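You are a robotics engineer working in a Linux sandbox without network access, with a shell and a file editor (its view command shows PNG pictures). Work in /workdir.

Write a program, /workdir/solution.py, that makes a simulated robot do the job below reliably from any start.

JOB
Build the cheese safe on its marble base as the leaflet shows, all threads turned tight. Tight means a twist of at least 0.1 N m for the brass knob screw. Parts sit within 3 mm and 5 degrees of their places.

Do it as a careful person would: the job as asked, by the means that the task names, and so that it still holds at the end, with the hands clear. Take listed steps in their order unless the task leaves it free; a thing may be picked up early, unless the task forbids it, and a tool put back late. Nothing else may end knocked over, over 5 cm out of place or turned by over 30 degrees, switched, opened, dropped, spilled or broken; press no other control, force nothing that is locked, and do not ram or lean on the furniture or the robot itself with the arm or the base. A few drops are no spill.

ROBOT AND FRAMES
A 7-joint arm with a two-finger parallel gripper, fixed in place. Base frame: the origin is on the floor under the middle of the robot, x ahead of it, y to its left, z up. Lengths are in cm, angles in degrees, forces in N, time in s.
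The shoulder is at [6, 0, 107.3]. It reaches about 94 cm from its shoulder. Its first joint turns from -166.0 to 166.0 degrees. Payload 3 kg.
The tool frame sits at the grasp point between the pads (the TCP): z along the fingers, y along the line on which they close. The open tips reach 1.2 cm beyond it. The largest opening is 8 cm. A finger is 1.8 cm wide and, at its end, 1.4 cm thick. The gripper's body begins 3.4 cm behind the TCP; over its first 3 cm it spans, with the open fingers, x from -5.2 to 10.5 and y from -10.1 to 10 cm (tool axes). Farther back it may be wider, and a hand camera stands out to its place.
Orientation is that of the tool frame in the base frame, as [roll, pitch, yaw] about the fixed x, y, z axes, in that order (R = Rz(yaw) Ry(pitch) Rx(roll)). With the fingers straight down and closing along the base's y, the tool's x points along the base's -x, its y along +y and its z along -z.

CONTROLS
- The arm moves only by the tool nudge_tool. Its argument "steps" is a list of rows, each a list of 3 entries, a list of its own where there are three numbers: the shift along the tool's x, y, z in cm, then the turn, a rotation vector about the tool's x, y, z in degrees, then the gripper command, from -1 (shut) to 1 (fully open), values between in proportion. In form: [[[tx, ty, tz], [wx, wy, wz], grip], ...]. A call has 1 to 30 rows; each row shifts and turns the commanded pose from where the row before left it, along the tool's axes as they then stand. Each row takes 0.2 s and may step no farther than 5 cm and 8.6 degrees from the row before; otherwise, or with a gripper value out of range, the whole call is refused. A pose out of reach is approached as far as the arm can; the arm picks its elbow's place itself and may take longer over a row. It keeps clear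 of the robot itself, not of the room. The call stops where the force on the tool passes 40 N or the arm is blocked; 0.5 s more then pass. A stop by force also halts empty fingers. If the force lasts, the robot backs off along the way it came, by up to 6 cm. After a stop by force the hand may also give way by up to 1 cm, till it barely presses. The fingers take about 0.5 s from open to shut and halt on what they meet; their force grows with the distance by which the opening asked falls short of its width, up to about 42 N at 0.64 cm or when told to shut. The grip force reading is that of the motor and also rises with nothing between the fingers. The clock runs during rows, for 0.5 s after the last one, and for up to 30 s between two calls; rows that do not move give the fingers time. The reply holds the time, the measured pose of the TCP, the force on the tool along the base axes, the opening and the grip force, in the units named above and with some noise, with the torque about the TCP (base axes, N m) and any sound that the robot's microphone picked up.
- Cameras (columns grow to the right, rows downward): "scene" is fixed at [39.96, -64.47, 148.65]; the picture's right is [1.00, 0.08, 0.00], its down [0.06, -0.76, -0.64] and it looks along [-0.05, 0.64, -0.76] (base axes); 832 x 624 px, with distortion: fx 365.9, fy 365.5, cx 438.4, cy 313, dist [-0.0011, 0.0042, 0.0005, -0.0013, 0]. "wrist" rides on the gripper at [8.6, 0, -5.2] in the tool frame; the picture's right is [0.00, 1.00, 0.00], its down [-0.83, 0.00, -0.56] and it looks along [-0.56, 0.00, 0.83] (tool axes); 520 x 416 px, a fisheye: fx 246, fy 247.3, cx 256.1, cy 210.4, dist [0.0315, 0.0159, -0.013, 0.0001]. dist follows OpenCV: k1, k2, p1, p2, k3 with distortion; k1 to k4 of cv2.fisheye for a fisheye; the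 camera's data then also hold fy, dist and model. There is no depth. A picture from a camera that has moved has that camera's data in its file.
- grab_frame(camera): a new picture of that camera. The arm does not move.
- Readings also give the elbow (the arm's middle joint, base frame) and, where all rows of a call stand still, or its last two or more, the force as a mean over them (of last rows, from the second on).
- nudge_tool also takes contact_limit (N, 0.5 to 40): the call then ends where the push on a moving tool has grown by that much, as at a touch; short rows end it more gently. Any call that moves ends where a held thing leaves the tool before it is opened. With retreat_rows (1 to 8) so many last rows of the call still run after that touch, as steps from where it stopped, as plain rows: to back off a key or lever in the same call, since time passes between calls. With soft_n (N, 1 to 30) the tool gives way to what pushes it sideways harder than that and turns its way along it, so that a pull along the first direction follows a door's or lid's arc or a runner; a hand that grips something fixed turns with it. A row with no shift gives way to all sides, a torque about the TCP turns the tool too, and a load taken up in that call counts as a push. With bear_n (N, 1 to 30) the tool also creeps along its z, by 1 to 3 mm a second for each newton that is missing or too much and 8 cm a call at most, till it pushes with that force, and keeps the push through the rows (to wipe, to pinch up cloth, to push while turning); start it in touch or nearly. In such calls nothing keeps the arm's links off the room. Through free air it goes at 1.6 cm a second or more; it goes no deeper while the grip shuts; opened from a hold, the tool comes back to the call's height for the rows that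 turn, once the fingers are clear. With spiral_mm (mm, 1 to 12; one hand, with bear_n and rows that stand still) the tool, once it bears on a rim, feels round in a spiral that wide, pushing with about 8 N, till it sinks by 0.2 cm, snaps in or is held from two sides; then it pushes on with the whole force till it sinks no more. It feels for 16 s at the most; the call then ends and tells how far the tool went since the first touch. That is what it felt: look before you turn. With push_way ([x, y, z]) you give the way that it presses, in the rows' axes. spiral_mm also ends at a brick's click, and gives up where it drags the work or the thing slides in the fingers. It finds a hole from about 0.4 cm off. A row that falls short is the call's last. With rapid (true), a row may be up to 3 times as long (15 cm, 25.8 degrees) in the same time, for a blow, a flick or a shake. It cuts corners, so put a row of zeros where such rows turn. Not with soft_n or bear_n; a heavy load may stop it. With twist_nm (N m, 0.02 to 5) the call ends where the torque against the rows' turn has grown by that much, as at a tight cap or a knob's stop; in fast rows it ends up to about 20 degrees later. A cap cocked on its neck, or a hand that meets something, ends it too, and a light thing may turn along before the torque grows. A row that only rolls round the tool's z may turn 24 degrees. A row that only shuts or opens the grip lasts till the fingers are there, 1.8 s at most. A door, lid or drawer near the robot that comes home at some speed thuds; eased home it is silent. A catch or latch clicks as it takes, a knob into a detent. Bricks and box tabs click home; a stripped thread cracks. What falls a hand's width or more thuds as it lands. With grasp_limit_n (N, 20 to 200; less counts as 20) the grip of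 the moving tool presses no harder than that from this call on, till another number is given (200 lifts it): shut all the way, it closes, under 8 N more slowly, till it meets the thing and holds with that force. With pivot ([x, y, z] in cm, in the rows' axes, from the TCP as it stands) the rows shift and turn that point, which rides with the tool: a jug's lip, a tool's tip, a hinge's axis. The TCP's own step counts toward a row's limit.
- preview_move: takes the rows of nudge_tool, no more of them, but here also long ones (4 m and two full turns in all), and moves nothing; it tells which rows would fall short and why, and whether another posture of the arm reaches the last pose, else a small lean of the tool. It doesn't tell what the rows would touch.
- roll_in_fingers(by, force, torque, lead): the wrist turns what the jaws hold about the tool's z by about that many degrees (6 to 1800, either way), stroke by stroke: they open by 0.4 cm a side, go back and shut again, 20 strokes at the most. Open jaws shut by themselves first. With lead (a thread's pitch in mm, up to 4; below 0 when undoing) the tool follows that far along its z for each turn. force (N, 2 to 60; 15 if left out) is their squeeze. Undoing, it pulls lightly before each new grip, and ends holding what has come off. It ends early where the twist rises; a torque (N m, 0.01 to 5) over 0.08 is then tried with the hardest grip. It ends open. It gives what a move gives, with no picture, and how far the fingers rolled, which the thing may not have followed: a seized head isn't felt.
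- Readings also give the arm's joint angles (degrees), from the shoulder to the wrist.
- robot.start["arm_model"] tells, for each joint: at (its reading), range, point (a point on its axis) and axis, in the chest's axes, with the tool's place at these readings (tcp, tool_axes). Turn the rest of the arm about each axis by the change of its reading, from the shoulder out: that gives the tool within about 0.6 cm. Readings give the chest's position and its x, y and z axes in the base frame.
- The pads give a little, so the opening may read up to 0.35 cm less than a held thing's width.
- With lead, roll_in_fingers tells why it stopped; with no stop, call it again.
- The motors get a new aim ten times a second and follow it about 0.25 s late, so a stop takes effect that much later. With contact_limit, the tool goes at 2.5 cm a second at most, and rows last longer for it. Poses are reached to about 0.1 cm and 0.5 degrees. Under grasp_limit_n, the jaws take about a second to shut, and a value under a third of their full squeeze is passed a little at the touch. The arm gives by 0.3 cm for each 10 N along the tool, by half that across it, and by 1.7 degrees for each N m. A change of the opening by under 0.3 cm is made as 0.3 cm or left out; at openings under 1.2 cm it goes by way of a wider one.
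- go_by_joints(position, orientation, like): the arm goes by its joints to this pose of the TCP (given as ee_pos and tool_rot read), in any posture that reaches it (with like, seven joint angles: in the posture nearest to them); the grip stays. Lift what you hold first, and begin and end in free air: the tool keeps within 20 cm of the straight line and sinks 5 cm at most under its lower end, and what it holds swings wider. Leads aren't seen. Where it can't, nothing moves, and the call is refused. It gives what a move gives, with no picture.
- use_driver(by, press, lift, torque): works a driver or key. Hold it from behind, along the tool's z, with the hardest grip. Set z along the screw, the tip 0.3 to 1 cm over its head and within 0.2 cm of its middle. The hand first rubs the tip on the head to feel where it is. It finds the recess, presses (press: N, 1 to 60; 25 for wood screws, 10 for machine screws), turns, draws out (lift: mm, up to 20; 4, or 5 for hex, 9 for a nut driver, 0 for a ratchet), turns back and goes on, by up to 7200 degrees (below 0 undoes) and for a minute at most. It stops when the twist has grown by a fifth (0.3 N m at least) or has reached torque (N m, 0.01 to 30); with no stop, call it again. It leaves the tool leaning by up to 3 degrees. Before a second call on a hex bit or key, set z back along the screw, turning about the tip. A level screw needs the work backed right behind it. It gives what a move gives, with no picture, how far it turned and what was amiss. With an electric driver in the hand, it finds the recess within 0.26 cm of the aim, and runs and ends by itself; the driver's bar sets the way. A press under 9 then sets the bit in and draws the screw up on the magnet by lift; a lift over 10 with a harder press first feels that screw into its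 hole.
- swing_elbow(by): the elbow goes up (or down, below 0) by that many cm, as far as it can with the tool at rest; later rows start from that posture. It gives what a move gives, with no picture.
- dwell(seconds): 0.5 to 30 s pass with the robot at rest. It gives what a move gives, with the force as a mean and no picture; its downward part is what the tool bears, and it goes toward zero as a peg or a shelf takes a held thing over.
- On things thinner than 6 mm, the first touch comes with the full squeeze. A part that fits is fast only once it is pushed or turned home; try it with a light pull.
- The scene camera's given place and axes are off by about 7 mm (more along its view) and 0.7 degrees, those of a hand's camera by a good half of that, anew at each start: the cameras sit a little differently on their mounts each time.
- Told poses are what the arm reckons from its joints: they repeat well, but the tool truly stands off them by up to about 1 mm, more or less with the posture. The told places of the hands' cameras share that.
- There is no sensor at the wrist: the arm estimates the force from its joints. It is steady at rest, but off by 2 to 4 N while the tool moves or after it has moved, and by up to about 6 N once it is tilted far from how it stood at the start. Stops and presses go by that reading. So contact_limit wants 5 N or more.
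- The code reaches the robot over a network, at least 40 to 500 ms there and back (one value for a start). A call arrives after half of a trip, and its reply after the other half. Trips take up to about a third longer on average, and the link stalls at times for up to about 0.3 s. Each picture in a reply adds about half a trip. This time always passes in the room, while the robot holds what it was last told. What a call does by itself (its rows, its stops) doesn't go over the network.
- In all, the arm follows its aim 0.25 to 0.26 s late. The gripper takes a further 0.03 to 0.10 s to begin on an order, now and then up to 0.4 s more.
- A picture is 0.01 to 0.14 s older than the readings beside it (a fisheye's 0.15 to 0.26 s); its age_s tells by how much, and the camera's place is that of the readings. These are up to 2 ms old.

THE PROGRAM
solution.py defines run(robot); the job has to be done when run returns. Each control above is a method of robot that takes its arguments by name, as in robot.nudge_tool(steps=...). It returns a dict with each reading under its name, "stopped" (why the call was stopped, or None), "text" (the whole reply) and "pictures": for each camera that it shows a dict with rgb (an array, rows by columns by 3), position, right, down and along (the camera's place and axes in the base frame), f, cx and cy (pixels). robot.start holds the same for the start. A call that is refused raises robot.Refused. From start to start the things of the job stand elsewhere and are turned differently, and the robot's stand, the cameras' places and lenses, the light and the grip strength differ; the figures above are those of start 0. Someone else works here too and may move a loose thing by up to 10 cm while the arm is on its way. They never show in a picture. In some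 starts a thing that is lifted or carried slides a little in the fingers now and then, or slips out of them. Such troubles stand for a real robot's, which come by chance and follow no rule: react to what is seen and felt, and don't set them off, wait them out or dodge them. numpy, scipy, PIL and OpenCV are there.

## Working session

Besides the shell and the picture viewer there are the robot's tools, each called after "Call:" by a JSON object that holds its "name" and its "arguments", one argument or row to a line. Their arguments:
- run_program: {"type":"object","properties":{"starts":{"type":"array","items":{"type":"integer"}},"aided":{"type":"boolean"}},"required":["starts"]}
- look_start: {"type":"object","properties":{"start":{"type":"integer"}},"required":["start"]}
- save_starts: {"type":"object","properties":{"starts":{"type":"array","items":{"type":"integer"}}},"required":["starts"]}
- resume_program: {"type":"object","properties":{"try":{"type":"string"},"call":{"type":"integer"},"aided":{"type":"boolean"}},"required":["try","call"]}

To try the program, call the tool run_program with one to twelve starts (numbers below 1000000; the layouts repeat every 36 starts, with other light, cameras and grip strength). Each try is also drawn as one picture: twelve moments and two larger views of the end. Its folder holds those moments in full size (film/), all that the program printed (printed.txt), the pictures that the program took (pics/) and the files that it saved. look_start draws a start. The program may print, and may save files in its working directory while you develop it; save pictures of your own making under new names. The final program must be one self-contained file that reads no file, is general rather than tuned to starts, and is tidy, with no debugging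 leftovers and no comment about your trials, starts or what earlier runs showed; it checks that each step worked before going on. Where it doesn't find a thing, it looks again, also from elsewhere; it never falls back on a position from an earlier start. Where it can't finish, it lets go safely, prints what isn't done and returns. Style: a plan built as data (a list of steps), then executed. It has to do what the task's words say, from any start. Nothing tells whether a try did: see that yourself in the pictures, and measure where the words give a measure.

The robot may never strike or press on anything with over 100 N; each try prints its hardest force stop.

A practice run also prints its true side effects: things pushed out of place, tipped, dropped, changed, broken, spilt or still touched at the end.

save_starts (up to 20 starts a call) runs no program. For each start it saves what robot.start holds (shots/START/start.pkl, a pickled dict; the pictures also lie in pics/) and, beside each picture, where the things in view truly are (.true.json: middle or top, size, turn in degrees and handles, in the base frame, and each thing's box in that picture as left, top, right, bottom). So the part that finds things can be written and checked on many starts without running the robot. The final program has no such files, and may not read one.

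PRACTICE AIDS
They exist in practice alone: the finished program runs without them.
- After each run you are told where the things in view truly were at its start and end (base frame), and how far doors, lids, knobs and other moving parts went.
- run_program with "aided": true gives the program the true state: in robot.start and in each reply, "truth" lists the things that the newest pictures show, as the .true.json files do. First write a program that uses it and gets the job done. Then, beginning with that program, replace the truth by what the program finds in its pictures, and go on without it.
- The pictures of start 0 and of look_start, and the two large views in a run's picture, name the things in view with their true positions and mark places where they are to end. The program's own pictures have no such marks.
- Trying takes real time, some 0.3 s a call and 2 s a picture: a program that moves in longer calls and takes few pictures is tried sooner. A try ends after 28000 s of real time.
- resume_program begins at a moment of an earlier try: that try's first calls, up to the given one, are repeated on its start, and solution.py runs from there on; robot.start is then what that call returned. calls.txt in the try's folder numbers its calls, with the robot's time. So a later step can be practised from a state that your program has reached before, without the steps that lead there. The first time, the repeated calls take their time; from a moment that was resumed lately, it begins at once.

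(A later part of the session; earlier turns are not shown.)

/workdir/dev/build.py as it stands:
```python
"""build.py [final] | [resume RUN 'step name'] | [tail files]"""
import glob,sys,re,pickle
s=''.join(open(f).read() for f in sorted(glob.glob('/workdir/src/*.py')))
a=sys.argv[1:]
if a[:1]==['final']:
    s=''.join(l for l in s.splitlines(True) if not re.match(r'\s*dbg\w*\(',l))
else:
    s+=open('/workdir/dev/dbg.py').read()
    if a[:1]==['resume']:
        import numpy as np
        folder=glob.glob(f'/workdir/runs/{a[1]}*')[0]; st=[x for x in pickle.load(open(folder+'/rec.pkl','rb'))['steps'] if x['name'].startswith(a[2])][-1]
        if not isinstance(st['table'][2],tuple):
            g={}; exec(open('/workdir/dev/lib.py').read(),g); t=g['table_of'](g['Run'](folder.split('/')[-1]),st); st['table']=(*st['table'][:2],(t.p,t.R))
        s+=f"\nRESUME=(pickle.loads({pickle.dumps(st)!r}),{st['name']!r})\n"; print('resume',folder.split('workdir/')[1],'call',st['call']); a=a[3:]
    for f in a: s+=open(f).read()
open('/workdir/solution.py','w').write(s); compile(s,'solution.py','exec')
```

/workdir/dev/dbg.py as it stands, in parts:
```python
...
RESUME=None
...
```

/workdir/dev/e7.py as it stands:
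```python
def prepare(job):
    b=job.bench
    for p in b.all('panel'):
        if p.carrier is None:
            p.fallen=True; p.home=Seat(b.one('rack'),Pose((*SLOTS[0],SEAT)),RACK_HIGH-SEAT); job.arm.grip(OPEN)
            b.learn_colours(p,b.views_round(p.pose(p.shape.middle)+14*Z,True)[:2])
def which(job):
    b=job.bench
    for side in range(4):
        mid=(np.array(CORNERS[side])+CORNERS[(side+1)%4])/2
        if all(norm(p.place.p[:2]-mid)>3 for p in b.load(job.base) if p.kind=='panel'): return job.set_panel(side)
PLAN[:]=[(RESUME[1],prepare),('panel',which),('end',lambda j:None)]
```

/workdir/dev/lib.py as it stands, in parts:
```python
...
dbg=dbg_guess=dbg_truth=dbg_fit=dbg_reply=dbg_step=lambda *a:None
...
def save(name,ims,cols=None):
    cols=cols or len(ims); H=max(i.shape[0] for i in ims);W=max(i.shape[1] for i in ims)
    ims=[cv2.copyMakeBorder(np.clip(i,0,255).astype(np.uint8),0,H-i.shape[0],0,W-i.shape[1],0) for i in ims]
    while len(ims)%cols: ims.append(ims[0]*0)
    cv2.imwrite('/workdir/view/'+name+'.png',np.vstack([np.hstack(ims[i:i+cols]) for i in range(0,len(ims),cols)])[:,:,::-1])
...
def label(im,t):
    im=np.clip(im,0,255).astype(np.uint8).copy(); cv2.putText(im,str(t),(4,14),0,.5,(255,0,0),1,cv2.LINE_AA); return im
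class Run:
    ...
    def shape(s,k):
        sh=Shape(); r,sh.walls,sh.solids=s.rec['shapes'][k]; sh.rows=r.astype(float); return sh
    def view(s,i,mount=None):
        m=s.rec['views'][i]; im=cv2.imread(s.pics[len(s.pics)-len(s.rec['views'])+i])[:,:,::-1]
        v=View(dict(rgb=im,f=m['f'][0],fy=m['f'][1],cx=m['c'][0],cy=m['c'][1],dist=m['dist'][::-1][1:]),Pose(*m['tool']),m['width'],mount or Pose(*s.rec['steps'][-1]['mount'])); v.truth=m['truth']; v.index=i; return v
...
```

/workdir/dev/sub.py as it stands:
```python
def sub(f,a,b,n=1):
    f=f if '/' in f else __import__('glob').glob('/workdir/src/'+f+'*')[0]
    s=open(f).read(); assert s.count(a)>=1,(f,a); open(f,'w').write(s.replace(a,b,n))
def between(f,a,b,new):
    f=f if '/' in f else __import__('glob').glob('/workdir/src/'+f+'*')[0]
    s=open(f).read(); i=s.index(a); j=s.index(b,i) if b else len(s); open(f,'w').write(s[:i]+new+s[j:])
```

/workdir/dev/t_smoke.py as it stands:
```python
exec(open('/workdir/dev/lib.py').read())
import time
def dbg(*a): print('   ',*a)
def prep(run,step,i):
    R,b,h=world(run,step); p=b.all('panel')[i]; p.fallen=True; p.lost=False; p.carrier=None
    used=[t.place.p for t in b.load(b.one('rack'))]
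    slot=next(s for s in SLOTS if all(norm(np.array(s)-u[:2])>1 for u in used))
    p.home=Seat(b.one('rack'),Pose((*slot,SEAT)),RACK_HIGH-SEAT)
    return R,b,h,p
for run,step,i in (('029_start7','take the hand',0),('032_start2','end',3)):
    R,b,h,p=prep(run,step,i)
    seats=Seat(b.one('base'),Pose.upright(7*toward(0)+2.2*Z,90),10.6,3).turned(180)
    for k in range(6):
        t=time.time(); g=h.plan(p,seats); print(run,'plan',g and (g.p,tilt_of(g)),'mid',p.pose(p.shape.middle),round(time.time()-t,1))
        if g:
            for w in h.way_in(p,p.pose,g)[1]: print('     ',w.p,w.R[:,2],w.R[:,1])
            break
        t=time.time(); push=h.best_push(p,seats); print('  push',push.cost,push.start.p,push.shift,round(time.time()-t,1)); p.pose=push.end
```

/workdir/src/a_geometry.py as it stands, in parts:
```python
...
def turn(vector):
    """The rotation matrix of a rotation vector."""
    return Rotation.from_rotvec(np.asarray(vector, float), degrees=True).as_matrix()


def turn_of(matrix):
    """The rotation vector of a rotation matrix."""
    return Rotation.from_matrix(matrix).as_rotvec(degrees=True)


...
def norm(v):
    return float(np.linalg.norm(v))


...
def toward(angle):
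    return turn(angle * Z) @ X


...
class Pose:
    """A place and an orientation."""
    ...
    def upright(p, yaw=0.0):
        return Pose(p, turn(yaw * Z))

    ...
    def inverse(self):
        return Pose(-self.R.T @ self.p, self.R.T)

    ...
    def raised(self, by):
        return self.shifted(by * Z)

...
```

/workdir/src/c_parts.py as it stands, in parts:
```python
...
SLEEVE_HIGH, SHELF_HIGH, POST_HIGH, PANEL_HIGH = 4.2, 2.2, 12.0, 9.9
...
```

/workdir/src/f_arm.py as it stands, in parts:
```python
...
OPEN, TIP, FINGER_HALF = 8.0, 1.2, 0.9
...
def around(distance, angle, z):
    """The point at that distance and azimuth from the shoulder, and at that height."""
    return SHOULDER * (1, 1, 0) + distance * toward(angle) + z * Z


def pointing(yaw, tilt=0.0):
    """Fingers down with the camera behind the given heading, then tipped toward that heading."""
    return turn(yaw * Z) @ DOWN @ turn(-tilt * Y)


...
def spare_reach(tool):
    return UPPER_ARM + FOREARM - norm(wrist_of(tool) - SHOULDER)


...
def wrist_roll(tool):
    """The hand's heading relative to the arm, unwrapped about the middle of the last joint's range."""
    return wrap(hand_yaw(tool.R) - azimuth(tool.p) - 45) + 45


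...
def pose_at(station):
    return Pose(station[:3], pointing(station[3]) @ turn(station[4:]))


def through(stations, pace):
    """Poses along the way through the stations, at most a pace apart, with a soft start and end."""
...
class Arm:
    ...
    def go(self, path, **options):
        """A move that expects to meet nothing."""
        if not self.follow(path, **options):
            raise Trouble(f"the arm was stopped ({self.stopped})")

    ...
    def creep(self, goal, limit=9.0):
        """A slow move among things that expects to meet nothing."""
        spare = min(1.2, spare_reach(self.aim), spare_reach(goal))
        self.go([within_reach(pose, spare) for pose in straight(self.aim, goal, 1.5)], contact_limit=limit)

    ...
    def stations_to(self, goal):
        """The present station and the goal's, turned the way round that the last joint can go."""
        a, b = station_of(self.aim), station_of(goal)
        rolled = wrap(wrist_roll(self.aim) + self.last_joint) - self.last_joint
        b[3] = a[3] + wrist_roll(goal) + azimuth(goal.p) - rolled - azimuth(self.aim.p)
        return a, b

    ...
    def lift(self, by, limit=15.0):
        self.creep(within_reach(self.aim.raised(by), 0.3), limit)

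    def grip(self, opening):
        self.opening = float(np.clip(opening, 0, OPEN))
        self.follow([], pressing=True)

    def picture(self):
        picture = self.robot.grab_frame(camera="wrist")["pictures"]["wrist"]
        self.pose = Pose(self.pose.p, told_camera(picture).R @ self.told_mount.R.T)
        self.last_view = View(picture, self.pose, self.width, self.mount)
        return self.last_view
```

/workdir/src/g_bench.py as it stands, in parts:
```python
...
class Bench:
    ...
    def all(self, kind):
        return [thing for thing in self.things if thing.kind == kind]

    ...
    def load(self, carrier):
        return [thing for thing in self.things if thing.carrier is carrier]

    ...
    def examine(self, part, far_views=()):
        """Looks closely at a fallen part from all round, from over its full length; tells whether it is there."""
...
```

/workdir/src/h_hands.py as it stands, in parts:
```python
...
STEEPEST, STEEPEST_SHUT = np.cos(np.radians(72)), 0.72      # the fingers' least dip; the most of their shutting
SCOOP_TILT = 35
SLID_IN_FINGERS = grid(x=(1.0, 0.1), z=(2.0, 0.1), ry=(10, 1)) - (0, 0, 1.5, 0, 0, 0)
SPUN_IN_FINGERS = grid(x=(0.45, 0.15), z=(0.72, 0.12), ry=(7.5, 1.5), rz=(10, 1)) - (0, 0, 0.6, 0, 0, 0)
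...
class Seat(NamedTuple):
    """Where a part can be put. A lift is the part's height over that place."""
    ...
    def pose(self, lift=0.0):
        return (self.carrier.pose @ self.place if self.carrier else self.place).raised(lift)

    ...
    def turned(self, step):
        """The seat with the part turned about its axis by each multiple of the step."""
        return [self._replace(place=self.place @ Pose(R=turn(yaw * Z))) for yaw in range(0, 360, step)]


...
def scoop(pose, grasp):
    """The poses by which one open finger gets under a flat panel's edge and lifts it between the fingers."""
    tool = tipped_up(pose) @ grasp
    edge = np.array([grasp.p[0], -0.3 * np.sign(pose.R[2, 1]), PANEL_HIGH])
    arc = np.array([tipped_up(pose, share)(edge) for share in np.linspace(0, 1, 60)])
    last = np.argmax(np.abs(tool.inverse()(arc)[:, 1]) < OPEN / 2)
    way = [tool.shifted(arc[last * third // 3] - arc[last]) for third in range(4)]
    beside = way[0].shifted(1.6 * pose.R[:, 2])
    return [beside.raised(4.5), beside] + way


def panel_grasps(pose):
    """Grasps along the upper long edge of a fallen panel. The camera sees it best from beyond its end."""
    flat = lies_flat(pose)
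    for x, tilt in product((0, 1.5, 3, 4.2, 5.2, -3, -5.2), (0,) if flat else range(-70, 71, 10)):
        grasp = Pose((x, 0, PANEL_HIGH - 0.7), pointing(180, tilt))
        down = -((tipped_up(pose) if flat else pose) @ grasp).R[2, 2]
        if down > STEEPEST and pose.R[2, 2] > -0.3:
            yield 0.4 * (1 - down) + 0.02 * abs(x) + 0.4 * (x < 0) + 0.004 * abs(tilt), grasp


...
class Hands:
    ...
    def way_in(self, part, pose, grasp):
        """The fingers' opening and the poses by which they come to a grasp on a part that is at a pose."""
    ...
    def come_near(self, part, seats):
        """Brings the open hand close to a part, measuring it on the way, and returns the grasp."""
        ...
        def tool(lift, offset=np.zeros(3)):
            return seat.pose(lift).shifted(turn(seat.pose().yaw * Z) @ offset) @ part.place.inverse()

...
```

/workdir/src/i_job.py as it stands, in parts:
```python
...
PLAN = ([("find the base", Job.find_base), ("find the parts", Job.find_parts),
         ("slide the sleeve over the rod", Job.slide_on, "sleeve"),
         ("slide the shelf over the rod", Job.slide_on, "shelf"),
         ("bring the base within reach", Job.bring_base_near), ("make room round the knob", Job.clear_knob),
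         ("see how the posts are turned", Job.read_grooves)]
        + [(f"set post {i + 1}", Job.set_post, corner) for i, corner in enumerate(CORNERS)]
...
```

View /workdir/runs/040_start7/film.png

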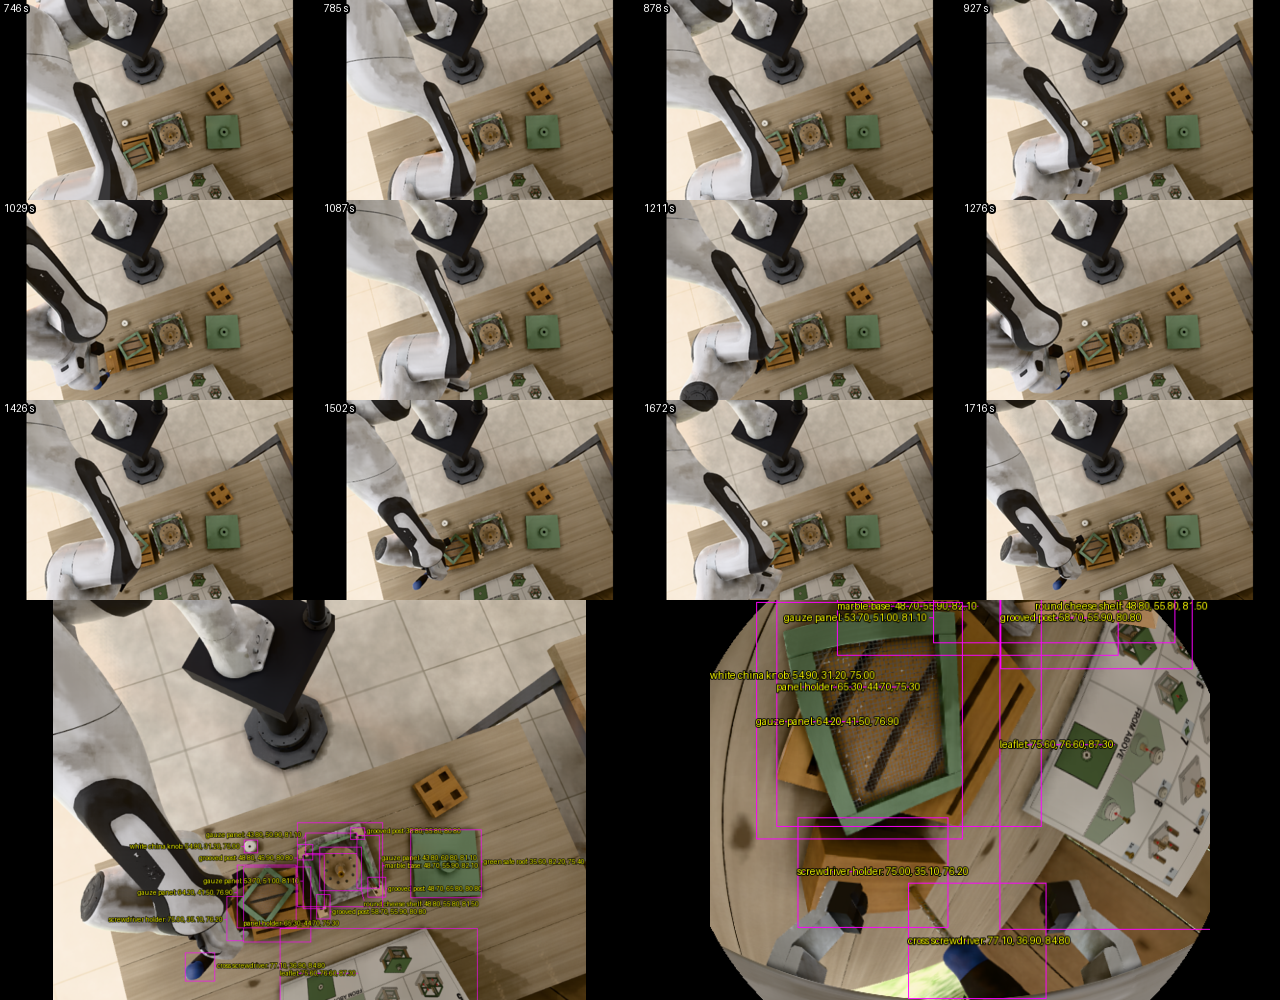

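```bash
cd /workdir && cat > dev/e8.py <<'E'
def truth_pose(p,v):
    t=min((t for t in v.truth if t['name']=='gauze panel'),key=lambda t:norm(t['centre']-p.pose(p.shape.middle))); return t['centre'],t['yaw'],t['tilt']
def exp(job):
    global SCOOP_TILT
    b,h,arm=job.bench,job.hands,job.arm; prepare(job); p=[p for p in b.all('panel') if p.carrier is None][0]
    seats=Seat(job.base,Pose.upright(7*toward(0)+2.2*Z,90),10.6,3).turned(180)
    for SCOOP_TILT in TILTS:
        g=h.come_near(p,seats); o,(before,*way,tool)=h.way_in(p,p.pose,g)
        for w in way+[tool]:
            arm.creep(w); v=arm.picture(); dbg('AT',SCOOP_TILT,v.index,truth_pose(p,v))
        arm.grip(0); v=arm.picture(); dbg('AT',SCOOP_TILT,v.index,truth_pose(p,v),arm.width)
        if arm.width>.3: return
        arm.grip(OPEN); arm.lift(5); b.examine(p)
PLAN[:]=[(RESUME[1],exp),('end',lambda j:None)]
E
echo "TILTS=(35,45)" > /tmp/p.py; python3 dev/build.py resume 029_start7 'take the hand' dev/e7.py dev/e8.py /tmp/p.py
```

```text
resume runs/029_start7 call 310
```

Call:
{"name": "resume_program", "arguments": {
  "try": "runs/029_start7",
  "call": 310,
  "aided": true
}}

```text
start 7: the program crashed; ended at 845 s after 30 calls; force stops 0; side effects: none; picture: runs/041_start7/film.png
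truly, at the start (base frame, cm): marble base middle [48.7, 55.9, 82.1], turned -45.0 degrees; beech spacer sleeve middle [44.1, 41.5, 76.1], turned 161.0 degrees; round cheese shelf middle [25.8, 59.9, 75.1], turned -52.0 degrees; grooved post middle [13.6, 71.9, 80.8], turned -33.0 degrees; grooved post middle [18.6, 68.6, 80.8], turned -33.0 degrees; grooved post middle [21.9, 73.6, 80.8], turned -33.0 degrees; grooved post middle [16.9, 76.9, 80.8], turned -33.0 degrees; gauze panel middle [61.9, 42.9, 79.7], turned -51.0 degrees; gauze panel middle [65.0, 45.4, 79.7], turned -51.0 degrees; gauze panel middle [68.1, 48.0, 79.7], turned -51.0 degrees; gauze panel middle [71.2, 50.5, 79.7], turned -51.0 degrees; green safe roof middle [35.6, 82.2, 75.4], turned -152.0 degrees; white china knob middle [54.9, 31.2, 75.0], turned 171.0 degrees; brass knob screw middle [72.7, 33.2, 78.0], turned -50.0 degrees; cross screwdriver middle [77.1, 36.9, 84.8], turned -144.0 degrees; screwdriver holder middle [75.0, 35.1, 76.2], turned -50.0 degrees
truly, at the end (base frame, cm): marble base middle [48.7, 55.9, 82.1], turned -45.0 degrees; beech spacer sleeve middle [48.7, 55.9, 78.3], turned 174.0 degrees; round cheese shelf middle [48.8, 55.8, 81.5], turned -55.0 degrees; grooved post middle [38.8, 55.8, 80.8], turned -45.0 degrees; grooved post middle [48.7, 65.8, 80.8], turned -135.0 degrees; grooved post middle [48.8, 45.9, 80.8], turned 45.0 degrees; grooved post middle [58.7, 55.9, 80.8], turned 135.0 degrees; gauze panel middle [43.8, 60.8, 81.1], turned 45.0 degrees; gauze panel middle [43.8, 50.9, 81.1], turned 135.0 degrees; gauze panel middle [53.7, 51.0, 81.1], turned 45.0 degrees; gauze panel middle [62.6, 39.5, 76.9], turned -37.0 degrees; green safe roof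 middle [35.6, 82.2, 75.4], turned -152.0 degrees; white china knob middle [54.9, 31.2, 75.0], turned 171.0 degrees; brass knob screw middle [72.7, 33.2, 78.0], turned -50.0 degrees; screwdriver holder middle [75.0, 35.1, 76.2], turned -50.0 degrees; panel holder middle [65.3, 44.7, 75.3], turned -51.0 degrees
Traceback (most recent call last):
  File "solution.py", line 2566, in run
    _run(robot)
    ~~~~^^^^^^^
  File "solution.py", line 2489, in run
    if not attempt(job, *entry):
           ~~~~~~~^^^^^^^^^^^^^
  File "solution.py", line 2478, in attempt
    step(job, *arguments)
    ~~~~^^^^^^^^^^^^^^^^^
  File "solution.py", line 2592, in exp
    arm.creep(w); v=arm.picture(); dbg('AT',SCOOP_TILT,v.index,truth_pose(p,v))
                                   ~~~^^^^^^^^^^^^^^^^^^^^^^^^^^^^^^^^^^^^^^^^^
  File "solution.py", line 2501, in dbg
    def dbg(*a): print(*[round(float(x),2) if isinstance(x,(float,np.floating)) else tuple(round(float(y),2) for y in x) if isinstance(x,tuple) else x for x in a],file=_LOG,flush=True)
                                                                                     ~~~~~^^^^^^^^^^^^^^^^^^^^^^^^^^^^^^
  File "solution.py", line 2501, in <genexpr>
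    def dbg(*a): print(*[round(float(x),2) if isinstance(x,(float,np.floating)) else tuple(round(float(y),2) for y in x) if isinstance(x,tuple) else x for x in a],file=_LOG,flush=True)
                                                                                                 ~~~~~^^^
TypeError: float() argument must be a string or a real number, not 'list'
```

```bash
cd /workdir && grep  "^AT\|TROUBLE\|^grasp\|^push" runs/041_start7/trace.txt | cut -c1-200 | head -40; cat > dev/shots.py <<'E'
exec(open('/workdir/dev/lib.py').read())
R=Run(sys.argv[1]); ids=eval(sys.argv[2]); save('shots',[label(R.view(i).image,i) for i in ids],int(sys.argv[3]) if len(sys.argv)>3 else 3)
E
python3 dev/shots.py 041_start7 "[$(grep '^AT' runs/041_start7/trace.txt | head -6 | cut -d' ' -f3 | tr '\n' ',')]"
```

```text
push panel [-4.73 -6.2   0.  ] from [66.99 45.21 76.88] toward [62.74 39.64 76.92] [70.79 50.31 78.26]
grasp panel yaw 180.0 tilt 0.0 (0.98, 89.78, 89.78) [5.2 0.  9.2] to base 0.0Traceback (most recent call last):
  File "/workdir/dev/shots.py", line 2, in <module>
    R=Run(sys.argv[1]); ids=eval(sys.argv[2]); save('shots',[label(R.view(i).image,i) for i in ids],int(sys.argv[3]) if len(sys.argv)>3 else 3)
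                                               ~~~~^^^^^^^^^^^^^^^^^^^^^^^^^^^^^^^^^^^^^^^^^^^^^^^^^^^^^^^^^^^^^^^^^^^^^^^^^^^^^^^^^^^^^^^^^^^^
  File "<string>", line 6, in save
ValueError: max() iterable argument is empty
```

```bash
cd /workdir && sed -i "s/return t\['centre'\],t\['yaw'\],t\['tilt'\]/return [t['centre'],t['yaw'],t['tilt']]/" dev/e8.py; python3 dev/build.py resume 029_start7 'take the hand' dev/e7.py dev/e8.py /tmp/p.py
```

```text
resume runs/029_start7 call 310
```

Call:
{"name": "resume_program", "arguments": {
  "try": "runs/029_start7",
  "call": 310,
  "aided": true
}}

```text
start 7: the program ran to its end; ended at 946 s after 77 calls; force stops 0; side effects: none; picture: runs/042_start7/film.png
truly, at the start (base frame, cm): marble base middle [48.7, 55.9, 82.1], turned -45.0 degrees; beech spacer sleeve middle [44.1, 41.5, 76.1], turned 161.0 degrees; round cheese shelf middle [25.8, 59.9, 75.1], turned -52.0 degrees; grooved post middle [13.6, 71.9, 80.8], turned -33.0 degrees; grooved post middle [18.6, 68.6, 80.8], turned -33.0 degrees; grooved post middle [21.9, 73.6, 80.8], turned -33.0 degrees; grooved post middle [16.9, 76.9, 80.8], turned -33.0 degrees; gauze panel middle [61.9, 42.9, 79.7], turned -51.0 degrees; gauze panel middle [65.0, 45.4, 79.7], turned -51.0 degrees; gauze panel middle [68.1, 48.0, 79.7], turned -51.0 degrees; gauze panel middle [71.2, 50.5, 79.7], turned -51.0 degrees; green safe roof middle [35.6, 82.2, 75.4], turned -152.0 degrees; white china knob middle [54.9, 31.2, 75.0], turned 171.0 degrees; brass knob screw middle [72.7, 33.2, 78.0], turned -50.0 degrees; cross screwdriver middle [77.1, 36.9, 84.8], turned -144.0 degrees; screwdriver holder middle [75.0, 35.1, 76.2], turned -50.0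 degrees
truly, at the end (base frame, cm): marble base middle [48.7, 55.9, 82.1], turned -45.0 degrees; beech spacer sleeve middle [48.7, 55.9, 78.3], turned 174.0 degrees; round cheese shelf middle [48.8, 55.8, 81.5], turned -55.0 degrees; grooved post middle [38.8, 55.8, 80.8], turned -45.0 degrees; grooved post middle [48.7, 65.8, 80.8], turned -135.0 degrees; grooved post middle [48.8, 45.9, 80.8], turned 45.0 degrees; grooved post middle [58.7, 55.9, 80.8], turned 135.0 degrees; gauze panel middle [43.8, 60.8, 81.1], turned 45.0 degrees; gauze panel middle [43.8, 50.9, 81.1], turned 135.0 degrees; gauze panel middle [53.7, 51.0, 81.1], turned 45.0 degrees; gauze panel middle [63.6, 40.3, 76.9], turned -30.0 degrees; green safe roof middle [35.6, 82.2, 75.4], turned -152.0 degrees; white china knob middle [54.9, 31.2, 75.0], turned 171.0 degrees; brass knob screw middle [72.7, 33.2, 78.0], turned -50.0 degrees; cross screwdriver middle [77.1, 36.9, 84.8], turned -144.0 degrees; panel holder middle [65.3, 44.7, 75.3], turned -51.0 degrees
The cheese safe is built.
```

```bash
cd /workdir && grep  "^AT\|TROUBLE\|^grasp\|^push" runs/042_start7/trace.txt | cut -c1-200 | head -40; python3 dev/shots.py 042_start7 "[$(grep '^AT' runs/042_start7/trace.txt | head -6 | cut -d' ' -f3 | tr '\n' ',')]"
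```

```text
push panel [-4.73 -6.2   0.  ] from [66.99 45.21 76.88] toward [62.74 39.64 76.92] [70.79 50.31 78.26]
grasp panel yaw 180.0 tilt 0.0 (0.98, 89.53, 89.53) [4.2 0.  9.2] to base 0.0
AT 35 9 [[62.7, 39.4, 76.9], -37.0, 90]
AT 35 10 [[62.7, 39.4, 76.9], -37.0, 90]
AT 35 11 [[63.1, 39.9, 76.9], -34.0, 90]
AT 35 12 [[63.1, 39.9, 76.9], -34.0, 90]
AT 35 13 [[63.1, 39.9, 76.9], -34.0, 90]
AT 35 14 [[63.1, 39.9, 76.9], -34.0, 90] 0.0
grasp panel yaw 180.0 tilt 0.0 (0.36, 90.18, 90.18) [5.2 0.  9.2] to base 0.0
AT 45 20 [[63.1, 39.9, 76.9], -34.0, 90]
AT 45 21 [[63.1, 39.9, 76.9], -34.0, 90]
AT 45 22 [[63.6, 40.3, 76.9], -30.0, 90]
AT 45 23 [[63.6, 40.3, 76.9], -30.0, 90]
AT 45 24 [[63.6, 40.3, 76.9], -30.0, 90]
AT 45 25 [[63.6, 40.3, 76.9], -30.0, 90] 0.0
```

View /workdir/view/shots.png

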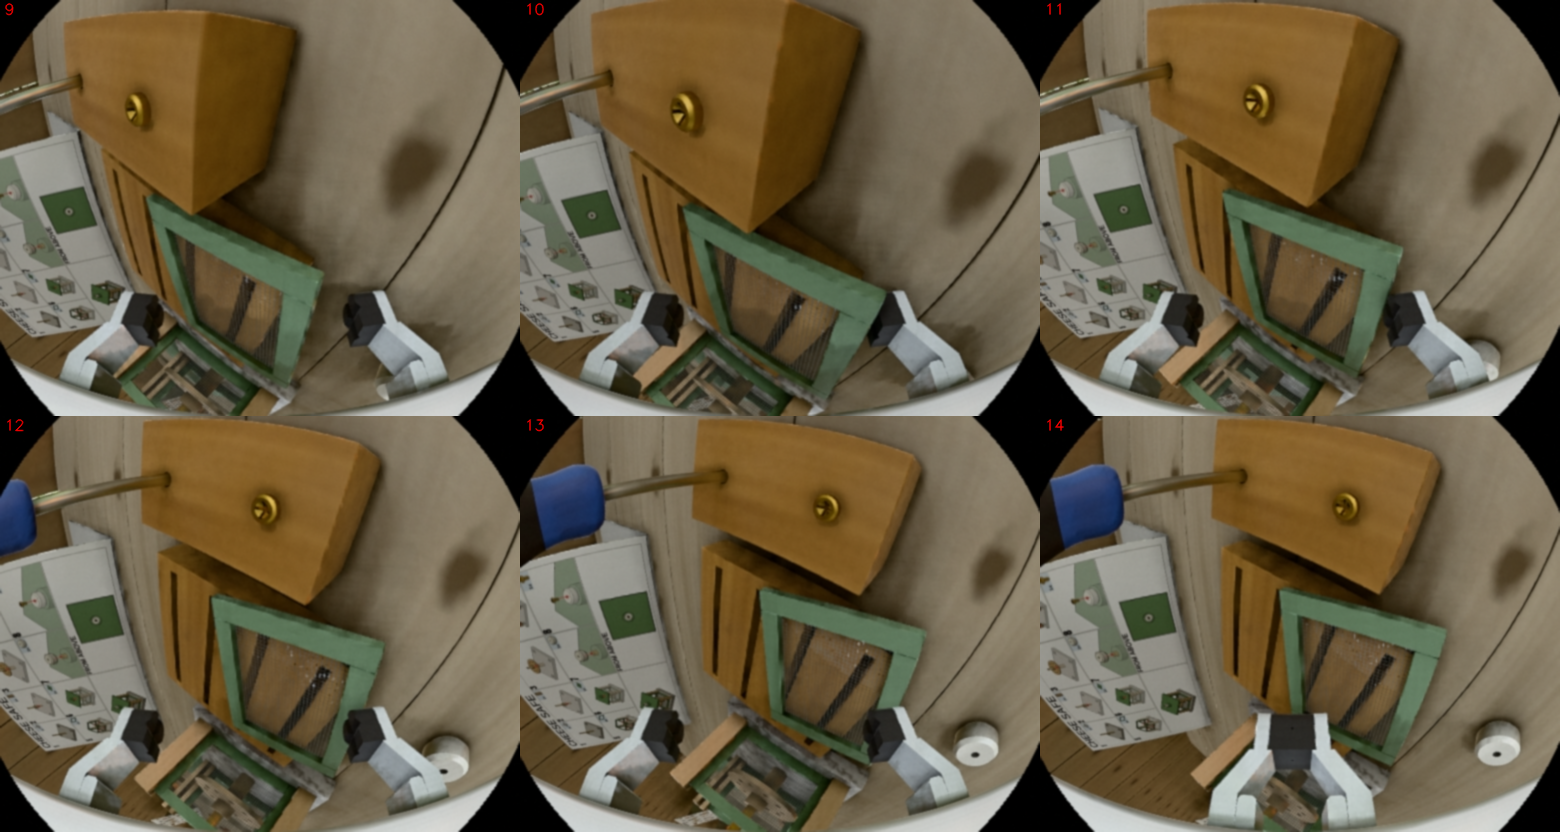

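```bash
cd /workdir && cat > /tmp/ed.py <<'E'
exec(open('/workdir/dev/sub.py').read())
sub('h_','[:, 1]) < OPEN / 2)','[:, 1]) < OPEN / 2 + HOOK)')
sub('h_','grasp = Pose((x, 0, PANEL_HIGH - 0.7), pointing(180, tilt))','grasp = Pose((x, 0, PANEL_HIGH - (DEEP if flat else 0.7)), pointing(180, tilt))')
sub('h_','SCOOP_TILT = 35','SCOOP_TILT = 35\nHOOK, DEEP = 0.4, 1.0')
sub('/workdir/dev/e8.py','global SCOOP_TILT','global SCOOP_TILT,HOOK,DEEP')
sub('/workdir/dev/e8.py','for SCOOP_TILT in TILTS','for SCOOP_TILT,HOOK,DEEP in TILTS')
sub('/workdir/dev/e8.py','h.come_near(p,seats)','h.come_near(p,seats)')
E
python3 /tmp/ed.py; python3 dev/t_smoke.py | grep -v "^      "; echo "TILTS=((35,.45,1.0),(42,.6,1.0))" > /tmp/p.py; python3 dev/build.py resume 029_start7 'take the hand' dev/e7.py dev/e8.py /tmp/p.py
```

```text
029_start7 plan None mid [66.986 45.206 76.875] 0.5
    push panel [-4.731 -6.201  0.   ] from [66.986 45.206 76.875] toward [62.74  39.641 76.916] [70.788 50.315 78.263]
  push 16.3 [70.788 50.315 78.263] [-4.731 -6.201  0.   ] 3.1
    grasp panel yaw 180.0 tilt 0.0 (np.float64(0.8008476373875567), 89.99999999994685, 89.99999999994685) [4.2 0.  8.9] to base 0.0
029_start7 plan (array([4.2, 0. , 8.9]), 0.0) mid [62.74  39.641 76.916] 0.2
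032_start2 plan None mid [69.355  6.7   74.273] 0.4
    push panel [-3.771 -0.465  0.   ] from [69.355  6.7   74.273] toward [66.378  6.333 74.336] [77.444  7.698 75.436]
  push 11.0 [77.444  7.698 75.436] [-3.771 -0.465  0.   ] 1.5
    grasp panel yaw 180.0 tilt 0.0 (np.float64(0.26796710290598896), 89.99999999994932, 89.99999999994932) [5.2 0.  8.9] to base 0.0
032_start2 plan (array([5.2, 0. , 8.9]), 0.0) mid [66.378  6.333 74.336] 0.2
resume runs/029_start7 call 310
```

Call:
{"name": "resume_program", "arguments": {
  "try": "runs/029_start7",
  "call": 310,
  "aided": true
}}

```text
start 7: the program ran to its end; ended at 991 s after 91 calls; force stops 0; side effects: none; picture: runs/043_start7/film.png
truly, at the start (base frame, cm): marble base middle [48.7, 55.9, 82.1], turned -45.0 degrees; beech spacer sleeve middle [44.1, 41.5, 76.1], turned 161.0 degrees; round cheese shelf middle [25.8, 59.9, 75.1], turned -52.0 degrees; grooved post middle [13.6, 71.9, 80.8], turned -33.0 degrees; grooved post middle [18.6, 68.6, 80.8], turned -33.0 degrees; grooved post middle [21.9, 73.6, 80.8], turned -33.0 degrees; grooved post middle [16.9, 76.9, 80.8], turned -33.0 degrees; gauze panel middle [61.9, 42.9, 79.7], turned -51.0 degrees; gauze panel middle [65.0, 45.4, 79.7], turned -51.0 degrees; gauze panel middle [68.1, 48.0, 79.7], turned -51.0 degrees; gauze panel middle [71.2, 50.5, 79.7], turned -51.0 degrees; green safe roof middle [35.6, 82.2, 75.4], turned -152.0 degrees; white china knob middle [54.9, 31.2, 75.0], turned 171.0 degrees; brass knob screw middle [72.7, 33.2, 78.0], turned -50.0 degrees; cross screwdriver middle [77.1, 36.9, 84.8], turned -144.0 degrees; screwdriver holder middle [75.0, 35.1, 76.2], turned -50.0 degrees
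truly, at the end (base frame, cm): marble base middle [48.7, 55.9, 82.1], turned -45.0 degrees; beech spacer sleeve middle [48.7, 55.9, 78.3], turned 174.0 degrees; round cheese shelf middle [48.8, 55.8, 81.5], turned -55.0 degrees; grooved post middle [38.8, 55.8, 80.8], turned -45.0 degrees; grooved post middle [48.7, 65.8, 80.8], turned -135.0 degrees; grooved post middle [48.8, 45.9, 80.8], turned 45.0 degrees; grooved post middle [58.7, 55.9, 80.8], turned 135.0 degrees; gauze panel middle [43.8, 60.8, 81.1], turned 45.0 degrees; gauze panel middle [43.8, 50.9, 81.1], turned 135.0 degrees; gauze panel middle [53.7, 51.0, 81.1], turned 45.0 degrees; gauze panel middle [64.0, 40.8, 76.9], turned -28.0 degrees; green safe roof middle [35.6, 82.2, 75.4], turned -152.0 degrees; white china knob middle [54.9, 31.2, 75.0], turned 171.0 degrees; brass knob screw middle [72.7, 33.2, 78.0], turned -50.0 degrees; cross screwdriver middle [77.1, 36.9, 84.8], turned -144.0 degrees; panel holder middle [65.3, 44.7, 75.3], turned -51.0 degrees
The cheese safe is built.
```

```bash
cd /workdir && grep  "^AT\|TROUBLE\|^grasp\|^push" runs/043_start7/trace.txt | cut -c1-200 | head -40; python3 dev/shots.py 043_start7 "[$(grep '^AT' runs/043_start7/trace.txt | head -6 | cut -d' ' -f3 | tr '\n' ',')]"
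```

```text
push panel [-4.73 -6.2   0.  ] from [66.99 45.21 76.88] toward [62.74 39.64 76.92] [70.79 50.31 78.26]
grasp panel yaw 180.0 tilt 0.0 (0.89, 89.93, 89.93) [4.2 0.  8.9] to base 0.0
AT 35 9 [[62.7, 39.4, 76.9], -37.0, 90]
AT 35 10 [[62.8, 39.6, 76.9], -36.0, 90]
AT 35 11 [[63.2, 40.2, 76.9], -33.0, 90]
AT 35 12 [[63.2, 40.2, 76.9], -33.0, 90]
AT 35 13 [[63.2, 40.2, 76.9], -33.0, 90]
AT 35 14 [[63.2, 40.2, 76.9], -33.0, 90] 0.0
push panel [ 1.09 -0.71  0.  ] from [63.23 40.18 76.92] toward [63.65 39.91 76.92] [56.41 44.64 78.02]
grasp panel yaw 180.0 tilt 0.0 (0.25, 89.83, 89.83) [5.2 0.  8.9] to base 0.0
AT 42 23 [[63.5, 39.9, 76.9], -33.0, 90]
AT 42 24 [[63.7, 40.3, 76.9], -31.0, 90]
AT 42 25 [[64.0, 40.8, 76.9], -28.0, 90]
AT 42 26 [[64.0, 40.8, 76.9], -28.0, 90]
AT 42 27 [[64.0, 40.8, 76.9], -28.0, 90]
AT 42 28 [[64.0, 40.8, 76.9], -28.0, 90] 0.0
```

```bash
cd /workdir; cat > dev/e9.py <<'E'
def exp(job):
    arm=job.arm; arm.go(through(list(arm.stations_to(Pose(around(55,-100,100),pointing(-100+45)))),3.5)); out=[]
    for r in (36,46,58,70):
      for t in (50,60,70):
        for h in range(-120,121,30):
            for side in (1,-1):
                az=-100; d=toward(az+h); R=turn(-t*np.cross(Z,d))@pointing(az+h+90*side); tool=Pose(around(r,az,76),R)
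                if spare_reach(tool)<.3 or abs(wrist_roll(tool)-45)>164: continue
                a,b=arm.stations_to(tool.raised(15)); mid=np.r_[b[:4],0,0,0]
                P=[pose_at(s) for s in [a+(mid-a)*k/4 for k in range(5)]+[mid+(b-mid)*k/4 for k in range(1,5)]]+[tool]
                rows=[[s.p.tolist(),turn_of(s.R).tolist(),1] for s in (p.inverse()@q for p,q in zip(P,P[1:]))]
                try: txt=job.robot.preview_move(steps=rows)['text']
                except Exception as e: txt='ERR '+str(e)
                out.append((r,t,h,side,wrist_roll(tool),txt))
    pickle.dump(out,open('prev.pkl','wb')); print(out[0],out[-1],job.robot.start.get('arm_model'))
PLAN[:]=[('x',exp),('end',lambda j:None)]
E
python3 dev/build.py dev/e9.py
```

```text
(no output)
```

Call:
{"name": "run_program", "arguments": {
  "starts": [0]
}}

```text
start 0: the program ran to its end; ended at 28 s after 173 calls; force stops 0; side effects: none; picture: runs/044_start0/film.png
truly, at the start (base frame, cm): marble base middle [62.0, -5.5, 82.1], turned -95.0 degrees; beech spacer sleeve middle [49.3, -22.2, 76.1], turned 12.0 degrees; round cheese shelf middle [57.6, 13.0, 75.1], turned -101.0 degrees; grooved post middle [50.9, 30.3, 80.8], turned -84.0 degrees; grooved post middle [51.6, 24.3, 80.8], turned -84.0 degrees; grooved post middle [57.5, 25.0, 80.8], turned -84.0 degrees; grooved post middle [56.8, 30.9, 80.8], turned -84.0 degrees; gauze panel middle [62.0, -25.8, 79.7], turned -90.0 degrees; gauze panel middle [66.0, -25.7, 79.7], turned -90.0 degrees; gauze panel middle [70.0, -25.7, 79.7], turned -90.0 degrees; gauze panel middle [74.0, -25.7, 79.7], turned -90.0 degrees; green safe roof middle [75.4, 20.2, 75.4], turned 2.0 degrees; white china knob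 middle [82.7, -12.4, 75.0], turned 5.0 degrees; brass knob screw middle [63.7, -38.8, 78.0], turned -125.0 degrees; post holder middle [54.2, 27.6, 75.1], turned -84.0 degrees
truly, at the end (base frame, cm): marble base middle [62.0, -5.5, 82.1], turned -95.0 degrees; beech spacer sleeve middle [49.3, -22.2, 76.1], turned 12.0 degrees; round cheese shelf middle [57.6, 13.0, 75.1], turned -101.0 degrees; grooved post middle [50.9, 30.3, 80.8], turned -84.0 degrees; grooved post middle [51.6, 24.3, 80.8], turned -84.0 degrees; grooved post middle [57.5, 25.0, 80.8], turned -84.0 degrees; grooved post middle [56.8, 30.9, 80.8], turned -84.0 degrees; gauze panel middle [62.0, -25.8, 79.7], turned -90.0 degrees; gauze panel middle [66.0, -25.7, 79.7], turned -90.0 degrees; gauze panel middle [70.0, -25.7, 79.7], turned -90.0 degrees; gauze panel middle [74.0, -25.7, 79.7], turned -90.0 degrees; green safe roof middle [75.4, 20.2, 75.4], turned 2.0 degrees; white china knob middle [82.7, -12.4, 75.0], turned 5.0 degrees; brass knob screw middle [63.7, -38.8, 78.0], turned -125.0 degrees
(36, 50, -120, 1, -30.0, 'would fall short: row 1, 2, 3, 4, 5, 6, 7, 8, 9 (row 1: joint 2, 4 at its end (1 is at the shoulder); short by 10.8 cm and 27.0 degrees; another posture of the arm reaches the last pose)') (70, 70, 90, -1, 0.0, 'would fall short: row 1, 2, 3, 4, 5, 6, 7, 8, 9 (row 1: joint 2, 4 at its end (1 is at the shoulder); short by 18.4 cm and 19.0 degrees; another posture of the arm reaches the last pose)') {'at': [39.17, -16.64, 0.13, 144.16, 0.04, 52.48, 39.29], 'range': [[-164.0, 164.0], [-99.0, 99.0], [-164.0, 164.0], [6.0, 174.0], [-164.0, 164.0], [-33.0, 179.0], [-209.0, 119.0]], 'point': [[6.0, 0.0, 0.0], [6.0, 0.0, 0.0], [-1.02, -5.72, 30.28], [5.1, -0.71, 32.64], [32.57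, 21.75, 15.8], [32.57, 21.75, 15.8], [39.38, 27.32, 5.1]], 'axis': [[0.0, 0.0, 1.0], [-0.6316, 0.7753, 0.0], [-0.222, -0.1809, 0.9581], [-0.6333, 0.7739, -0.0006], [0.6141, 0.502, -0.609], [-0.6329, 0.7742, -0.0001], [0.0001, 0.0, -1.0]], 'slides': [False, False, False, False, False, False, False], 'tcp': [39.38, 27.32, -4.9], 'tool_axes': [[-1.0, 0.0004, -0.0001], [0.0004, 1.0, 0.0], [0.0001, 0.0, -1.0]]}
The cheese safe is built.
```

```bash
cd /workdir && sed -i 's/arm.go(through(list(arm.stations_to(Pose(around(55,-100,100),pointing(-100+45)))),3.5))/arm.go(through(list(arm.stations_to(Pose(around(55,40,102),pointing(40+45)))),3.5))/; s/az=-100/az=40/; s/; print(out\[0\].*//' dev/e9.py; python3 dev/build.py dev/e9.py
```

```text
(no output)
```

Call:
{"name": "run_program", "arguments": {
  "starts": [0],
  "aided": true
}}

```text
start 0: the program ran to its end; ended at 28 s after 172 calls; force stops 0; side effects: none; picture: runs/045_start0/film.png
truly, at the start (base frame, cm): marble base middle [62.0, -5.5, 82.1], turned -95.0 degrees; beech spacer sleeve middle [49.3, -22.2, 76.1], turned 12.0 degrees; round cheese shelf middle [57.6, 13.0, 75.1], turned -101.0 degrees; grooved post middle [50.9, 30.3, 80.8], turned -84.0 degrees; grooved post middle [51.6, 24.3, 80.8], turned -84.0 degrees; grooved post middle [57.5, 25.0, 80.8], turned -84.0 degrees; grooved post middle [56.8, 30.9, 80.8], turned -84.0 degrees; gauze panel middle [62.0, -25.8, 79.7], turned -90.0 degrees; gauze panel middle [66.0, -25.7, 79.7], turned -90.0 degrees; gauze panel middle [70.0, -25.7, 79.7], turned -90.0 degrees; gauze panel middle [74.0, -25.7, 79.7], turned -90.0 degrees; green safe roof middle [75.4, 20.2, 75.4], turned 2.0 degrees; white china knob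 middle [82.7, -12.4, 75.0], turned 5.0 degrees; brass knob screw middle [63.7, -38.8, 78.0], turned -125.0 degrees; post holder middle [54.2, 27.6, 75.1], turned -84.0 degrees
truly, at the end (base frame, cm): marble base middle [62.0, -5.5, 82.1], turned -95.0 degrees; beech spacer sleeve middle [49.3, -22.2, 76.1], turned 12.0 degrees; round cheese shelf middle [57.6, 13.0, 75.1], turned -101.0 degrees; grooved post middle [50.9, 30.3, 80.8], turned -84.0 degrees; grooved post middle [51.6, 24.3, 80.8], turned -84.0 degrees; grooved post middle [57.5, 25.0, 80.8], turned -84.0 degrees; grooved post middle [56.8, 30.9, 80.8], turned -84.0 degrees; gauze panel middle [62.0, -25.8, 79.7], turned -90.0 degrees; gauze panel middle [66.0, -25.7, 79.7], turned -90.0 degrees; gauze panel middle [70.0, -25.7, 79.7], turned -90.0 degrees; gauze panel middle [74.0, -25.7, 79.7], turned -90.0 degrees; green safe roof middle [75.4, 20.2, 75.4], turned 2.0 degrees; white china knob middle [82.7, -12.4, 75.0], turned 5.0 degrees; brass knob screw middle [63.7, -38.8, 78.0], turned -125.0 degrees; post holder middle [54.2, 27.6, 75.1], turned -84.0 degrees
The cheese safe is built.
```

```bash
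cd /workdir && python3 -c "
import pickle,re
O=pickle.load(open('runs/045_start0/prev.pkl','rb'))
from itertools import groupby
for k,g in groupby(O,key=lambda o:o[:2]):
    print(k,' | '.join('%d%s:%s'%(o[2],'+' if o[3]>0 else '-','ok' if 'fall short' not in o[5] else re.sub(r'.*?\(row (\d+): (.{0,14}).*short by ([\d.]+) cm and ([\d.]+).*',r'r\1 \2 \3/\4',o[5])) for o in g))
print({o[5][:200] for o in O[:12]})
"
```

```text
(36, 50) -120+:ok | -120-:ok | -90+:ok | -90-:ok | -60+:ok | -30+:ok | 0+:r9 the arm would  15.0/0.0 | 0-:r9 the arm would  13.1/0.0 | 30+:r8 joint 4, 6 at  0.2/6.0 | 30-:ok | 60+:ok | 60-:ok | 90+:ok | 90-:ok | 120-:ok
(36, 60) -120+:ok | -120-:ok | -90+:ok | -90-:ok | -60+:ok | -30+:ok | 0+:r8 the arm would  0.0/10.0 | 0-:r8 the arm would  0.0/15.0 | 30+:r8 joint 4, 6 at  0.2/16.0 | 30-:ok | 60+:ok | 60-:ok | 90+:ok | 90-:ok | 120-:ok
(36, 70) -120+:ok | -120-:ok | -90+:ok | -90-:ok | -60+:ok | -30+:ok | 0+:r7 the arm would  0.0/3.0 | 0-:r8 the arm would  0.0/18.0 | 30+:r7 joint 4, 6 at  0.2/9.0 | 30-:ok | 60+:ok | 60-:ok | 90+:ok | 90-:ok | 120-:ok
(46, 50) -120+:ok | -120-:ok | -90+:ok | -90-:ok | -60+:ok | -30+:ok | 0+:r9 joint 5 at its 3.9/0.0 | 0-:r9 the arm would  4.3/0.0 | 30+:ok | 30-:ok | 60+:ok | 60-:ok | 90+:ok | 90-:ok | 120-:ok
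(46, 60) -120+:ok | -120-:ok | -90+:ok | -90-:ok | -60+:ok | -30+:ok | 0+:r9 joint 5 at its 13.6/0.0 | 0-:r9 the arm would  14.6/1.0 | 30+:ok | 30-:ok | 60+:ok | 60-:ok | 90+:ok | 90-:ok | 120-:ok
(46, 70) -120+:ok | -120-:ok | -90+:ok | -90-:ok | -60+:ok | -30+:ok | 0+:r7 joint 6 at its 0.1/11.0 | 0-:r7 the arm would  0.0/5.0 | 30+:r9 joint 2, 5 at  6.4/0.0 | 30-:ok | 60+:ok | 60-:ok | 90+:ok | 90-:ok | 120-:ok
(58, 50) -120+:ok | -120-:ok | -90+:ok | -90-:ok | -60+:ok | -30+:ok | 0+:ok | 0-:ok | 30+:ok | 30-:ok | 60+:ok | 60-:ok | 90+:ok | 90-:ok | 120-:ok
(58, 60) -120+:ok | -120-:ok | -90+:ok | -90-:ok | -60+:ok | -30+:ok | 0+:r9 joint 5 at its 9.4/0.0 | 0-:r9 joint 5 at its 9.4/0.0 | 30+:ok | 30-:ok | 60+:ok | 60-:ok | 90+:ok | 90-:ok | 120-:ok
(58, 70) -120+:ok | -120-:ok | -90+:ok | -90-:ok | -60+:ok | -30+:ok | 0+:r8 joint 5 at its 0.0/5.0 | 0-:r8 joint 5 at its 0.0/5.0 | 30+:ok | 30-:ok | 60+:ok | 60-:ok | 90+:ok | 90-:ok | 120-:ok
(70, 50) -90+:ok | -90-:ok | -60+:ok | -30+:ok | 0+:ok | 0-:ok | 30+:ok | 30-:ok | 60+:ok | 60-:ok | 90+:ok | 90-:ok
(70, 60) -90+:ok | -90-:ok | -60+:ok | -30+:ok | 0+:r9 joint 5, 7 at  3.9/1.0 | 0-:r9 joint 5 at its 4.2/0.0 | 30+:ok | 30-:ok | 60+:ok | 60-:ok | 90+:ok | 90-:ok
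(70, 70) -90+:ok | -90-:ok | -60+:ok | -30+:ok | 0+:r9 joint 5 at its 14.9/2.0 | 0-:r9 joint 5 at its 14.9/2.0 | 30+:ok | 30-:ok | 60+:ok | 60-:ok | 90+:ok | 90-:ok
{'every row is in reach', 'would fall short: row 8, 9 (row 8: joint 4, 6 at its end (1 is at the shoulder); short by 0.2 cm and 6.0 degrees; another posture of the arm reaches the last pose)', "would fall short: row 9 (row 9: the arm would meet the robot's body; short by 15.0 cm and 0.0 degrees; no clear posture reaches the last pose from here; it does with the tool turned by [10.0, -11.0, 0", "would fall short: row 9 (row 9: the arm would meet the robot's body; short by 13.1 cm and 0.0 degrees; no clear posture reaches the last pose from here; it does with the tool turned by [-10.0, 11.0, 0"}
```

```bash
cd /workdir; echo "TILTS=((35,.4,1.9),(42,.4,1.9))" > /tmp/p.py; sed -i 's/^HOOK, DEEP = .*/HOOK, DEEP = 0.4, 1.9/' src/h_hands.py; python3 dev/t_smoke.py | head -12; python3 dev/build.py resume 029_start7 'take the hand' dev/e7.py dev/e8.py /tmp/p.py
```

```text
029_start7 plan None mid [66.986 45.206 76.875] 0.5
    push panel [-5.338 -6.996  0.   ] from [66.986 45.206 76.875] toward [62.134 38.846 76.916] [70.788 50.315 78.263]
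  push 17.3 [70.788 50.315 78.263] [-5.338 -6.996  0.   ] 3.5
    grasp panel yaw 180.0 tilt 0.0 (np.float64(0.7252303672188418), 89.99999999994685, 89.99999999994685) [4.2 0.  8. ] to base 0.0
029_start7 plan (array([4.2, 0. , 8. ]), 0.0) mid [62.134 38.846 76.916] 0.2
      [64.026 34.402 82.777] [ 0.348  0.456 -0.819] [-0.497 -0.651 -0.574]
      [64.026 34.402 78.277] [ 0.348  0.456 -0.819] [-0.497 -0.651 -0.574]
      [64.996 35.674 78.277] [ 0.348  0.456 -0.819] [-0.497 -0.651 -0.574]
      [65.092 35.8   80.04 ] [ 0.348  0.456 -0.819] [-0.497 -0.651 -0.574]
      [65.377 36.173 81.746] [ 0.348  0.456 -0.819] [-0.497 -0.651 -0.574]
      [65.841 36.781 83.341] [ 0.348  0.456 -0.819] [-0.497 -0.651 -0.574]
032_start2 plan None mid [69.355  6.7   74.273] 0.4
resume runs/029_start7 call 310
```

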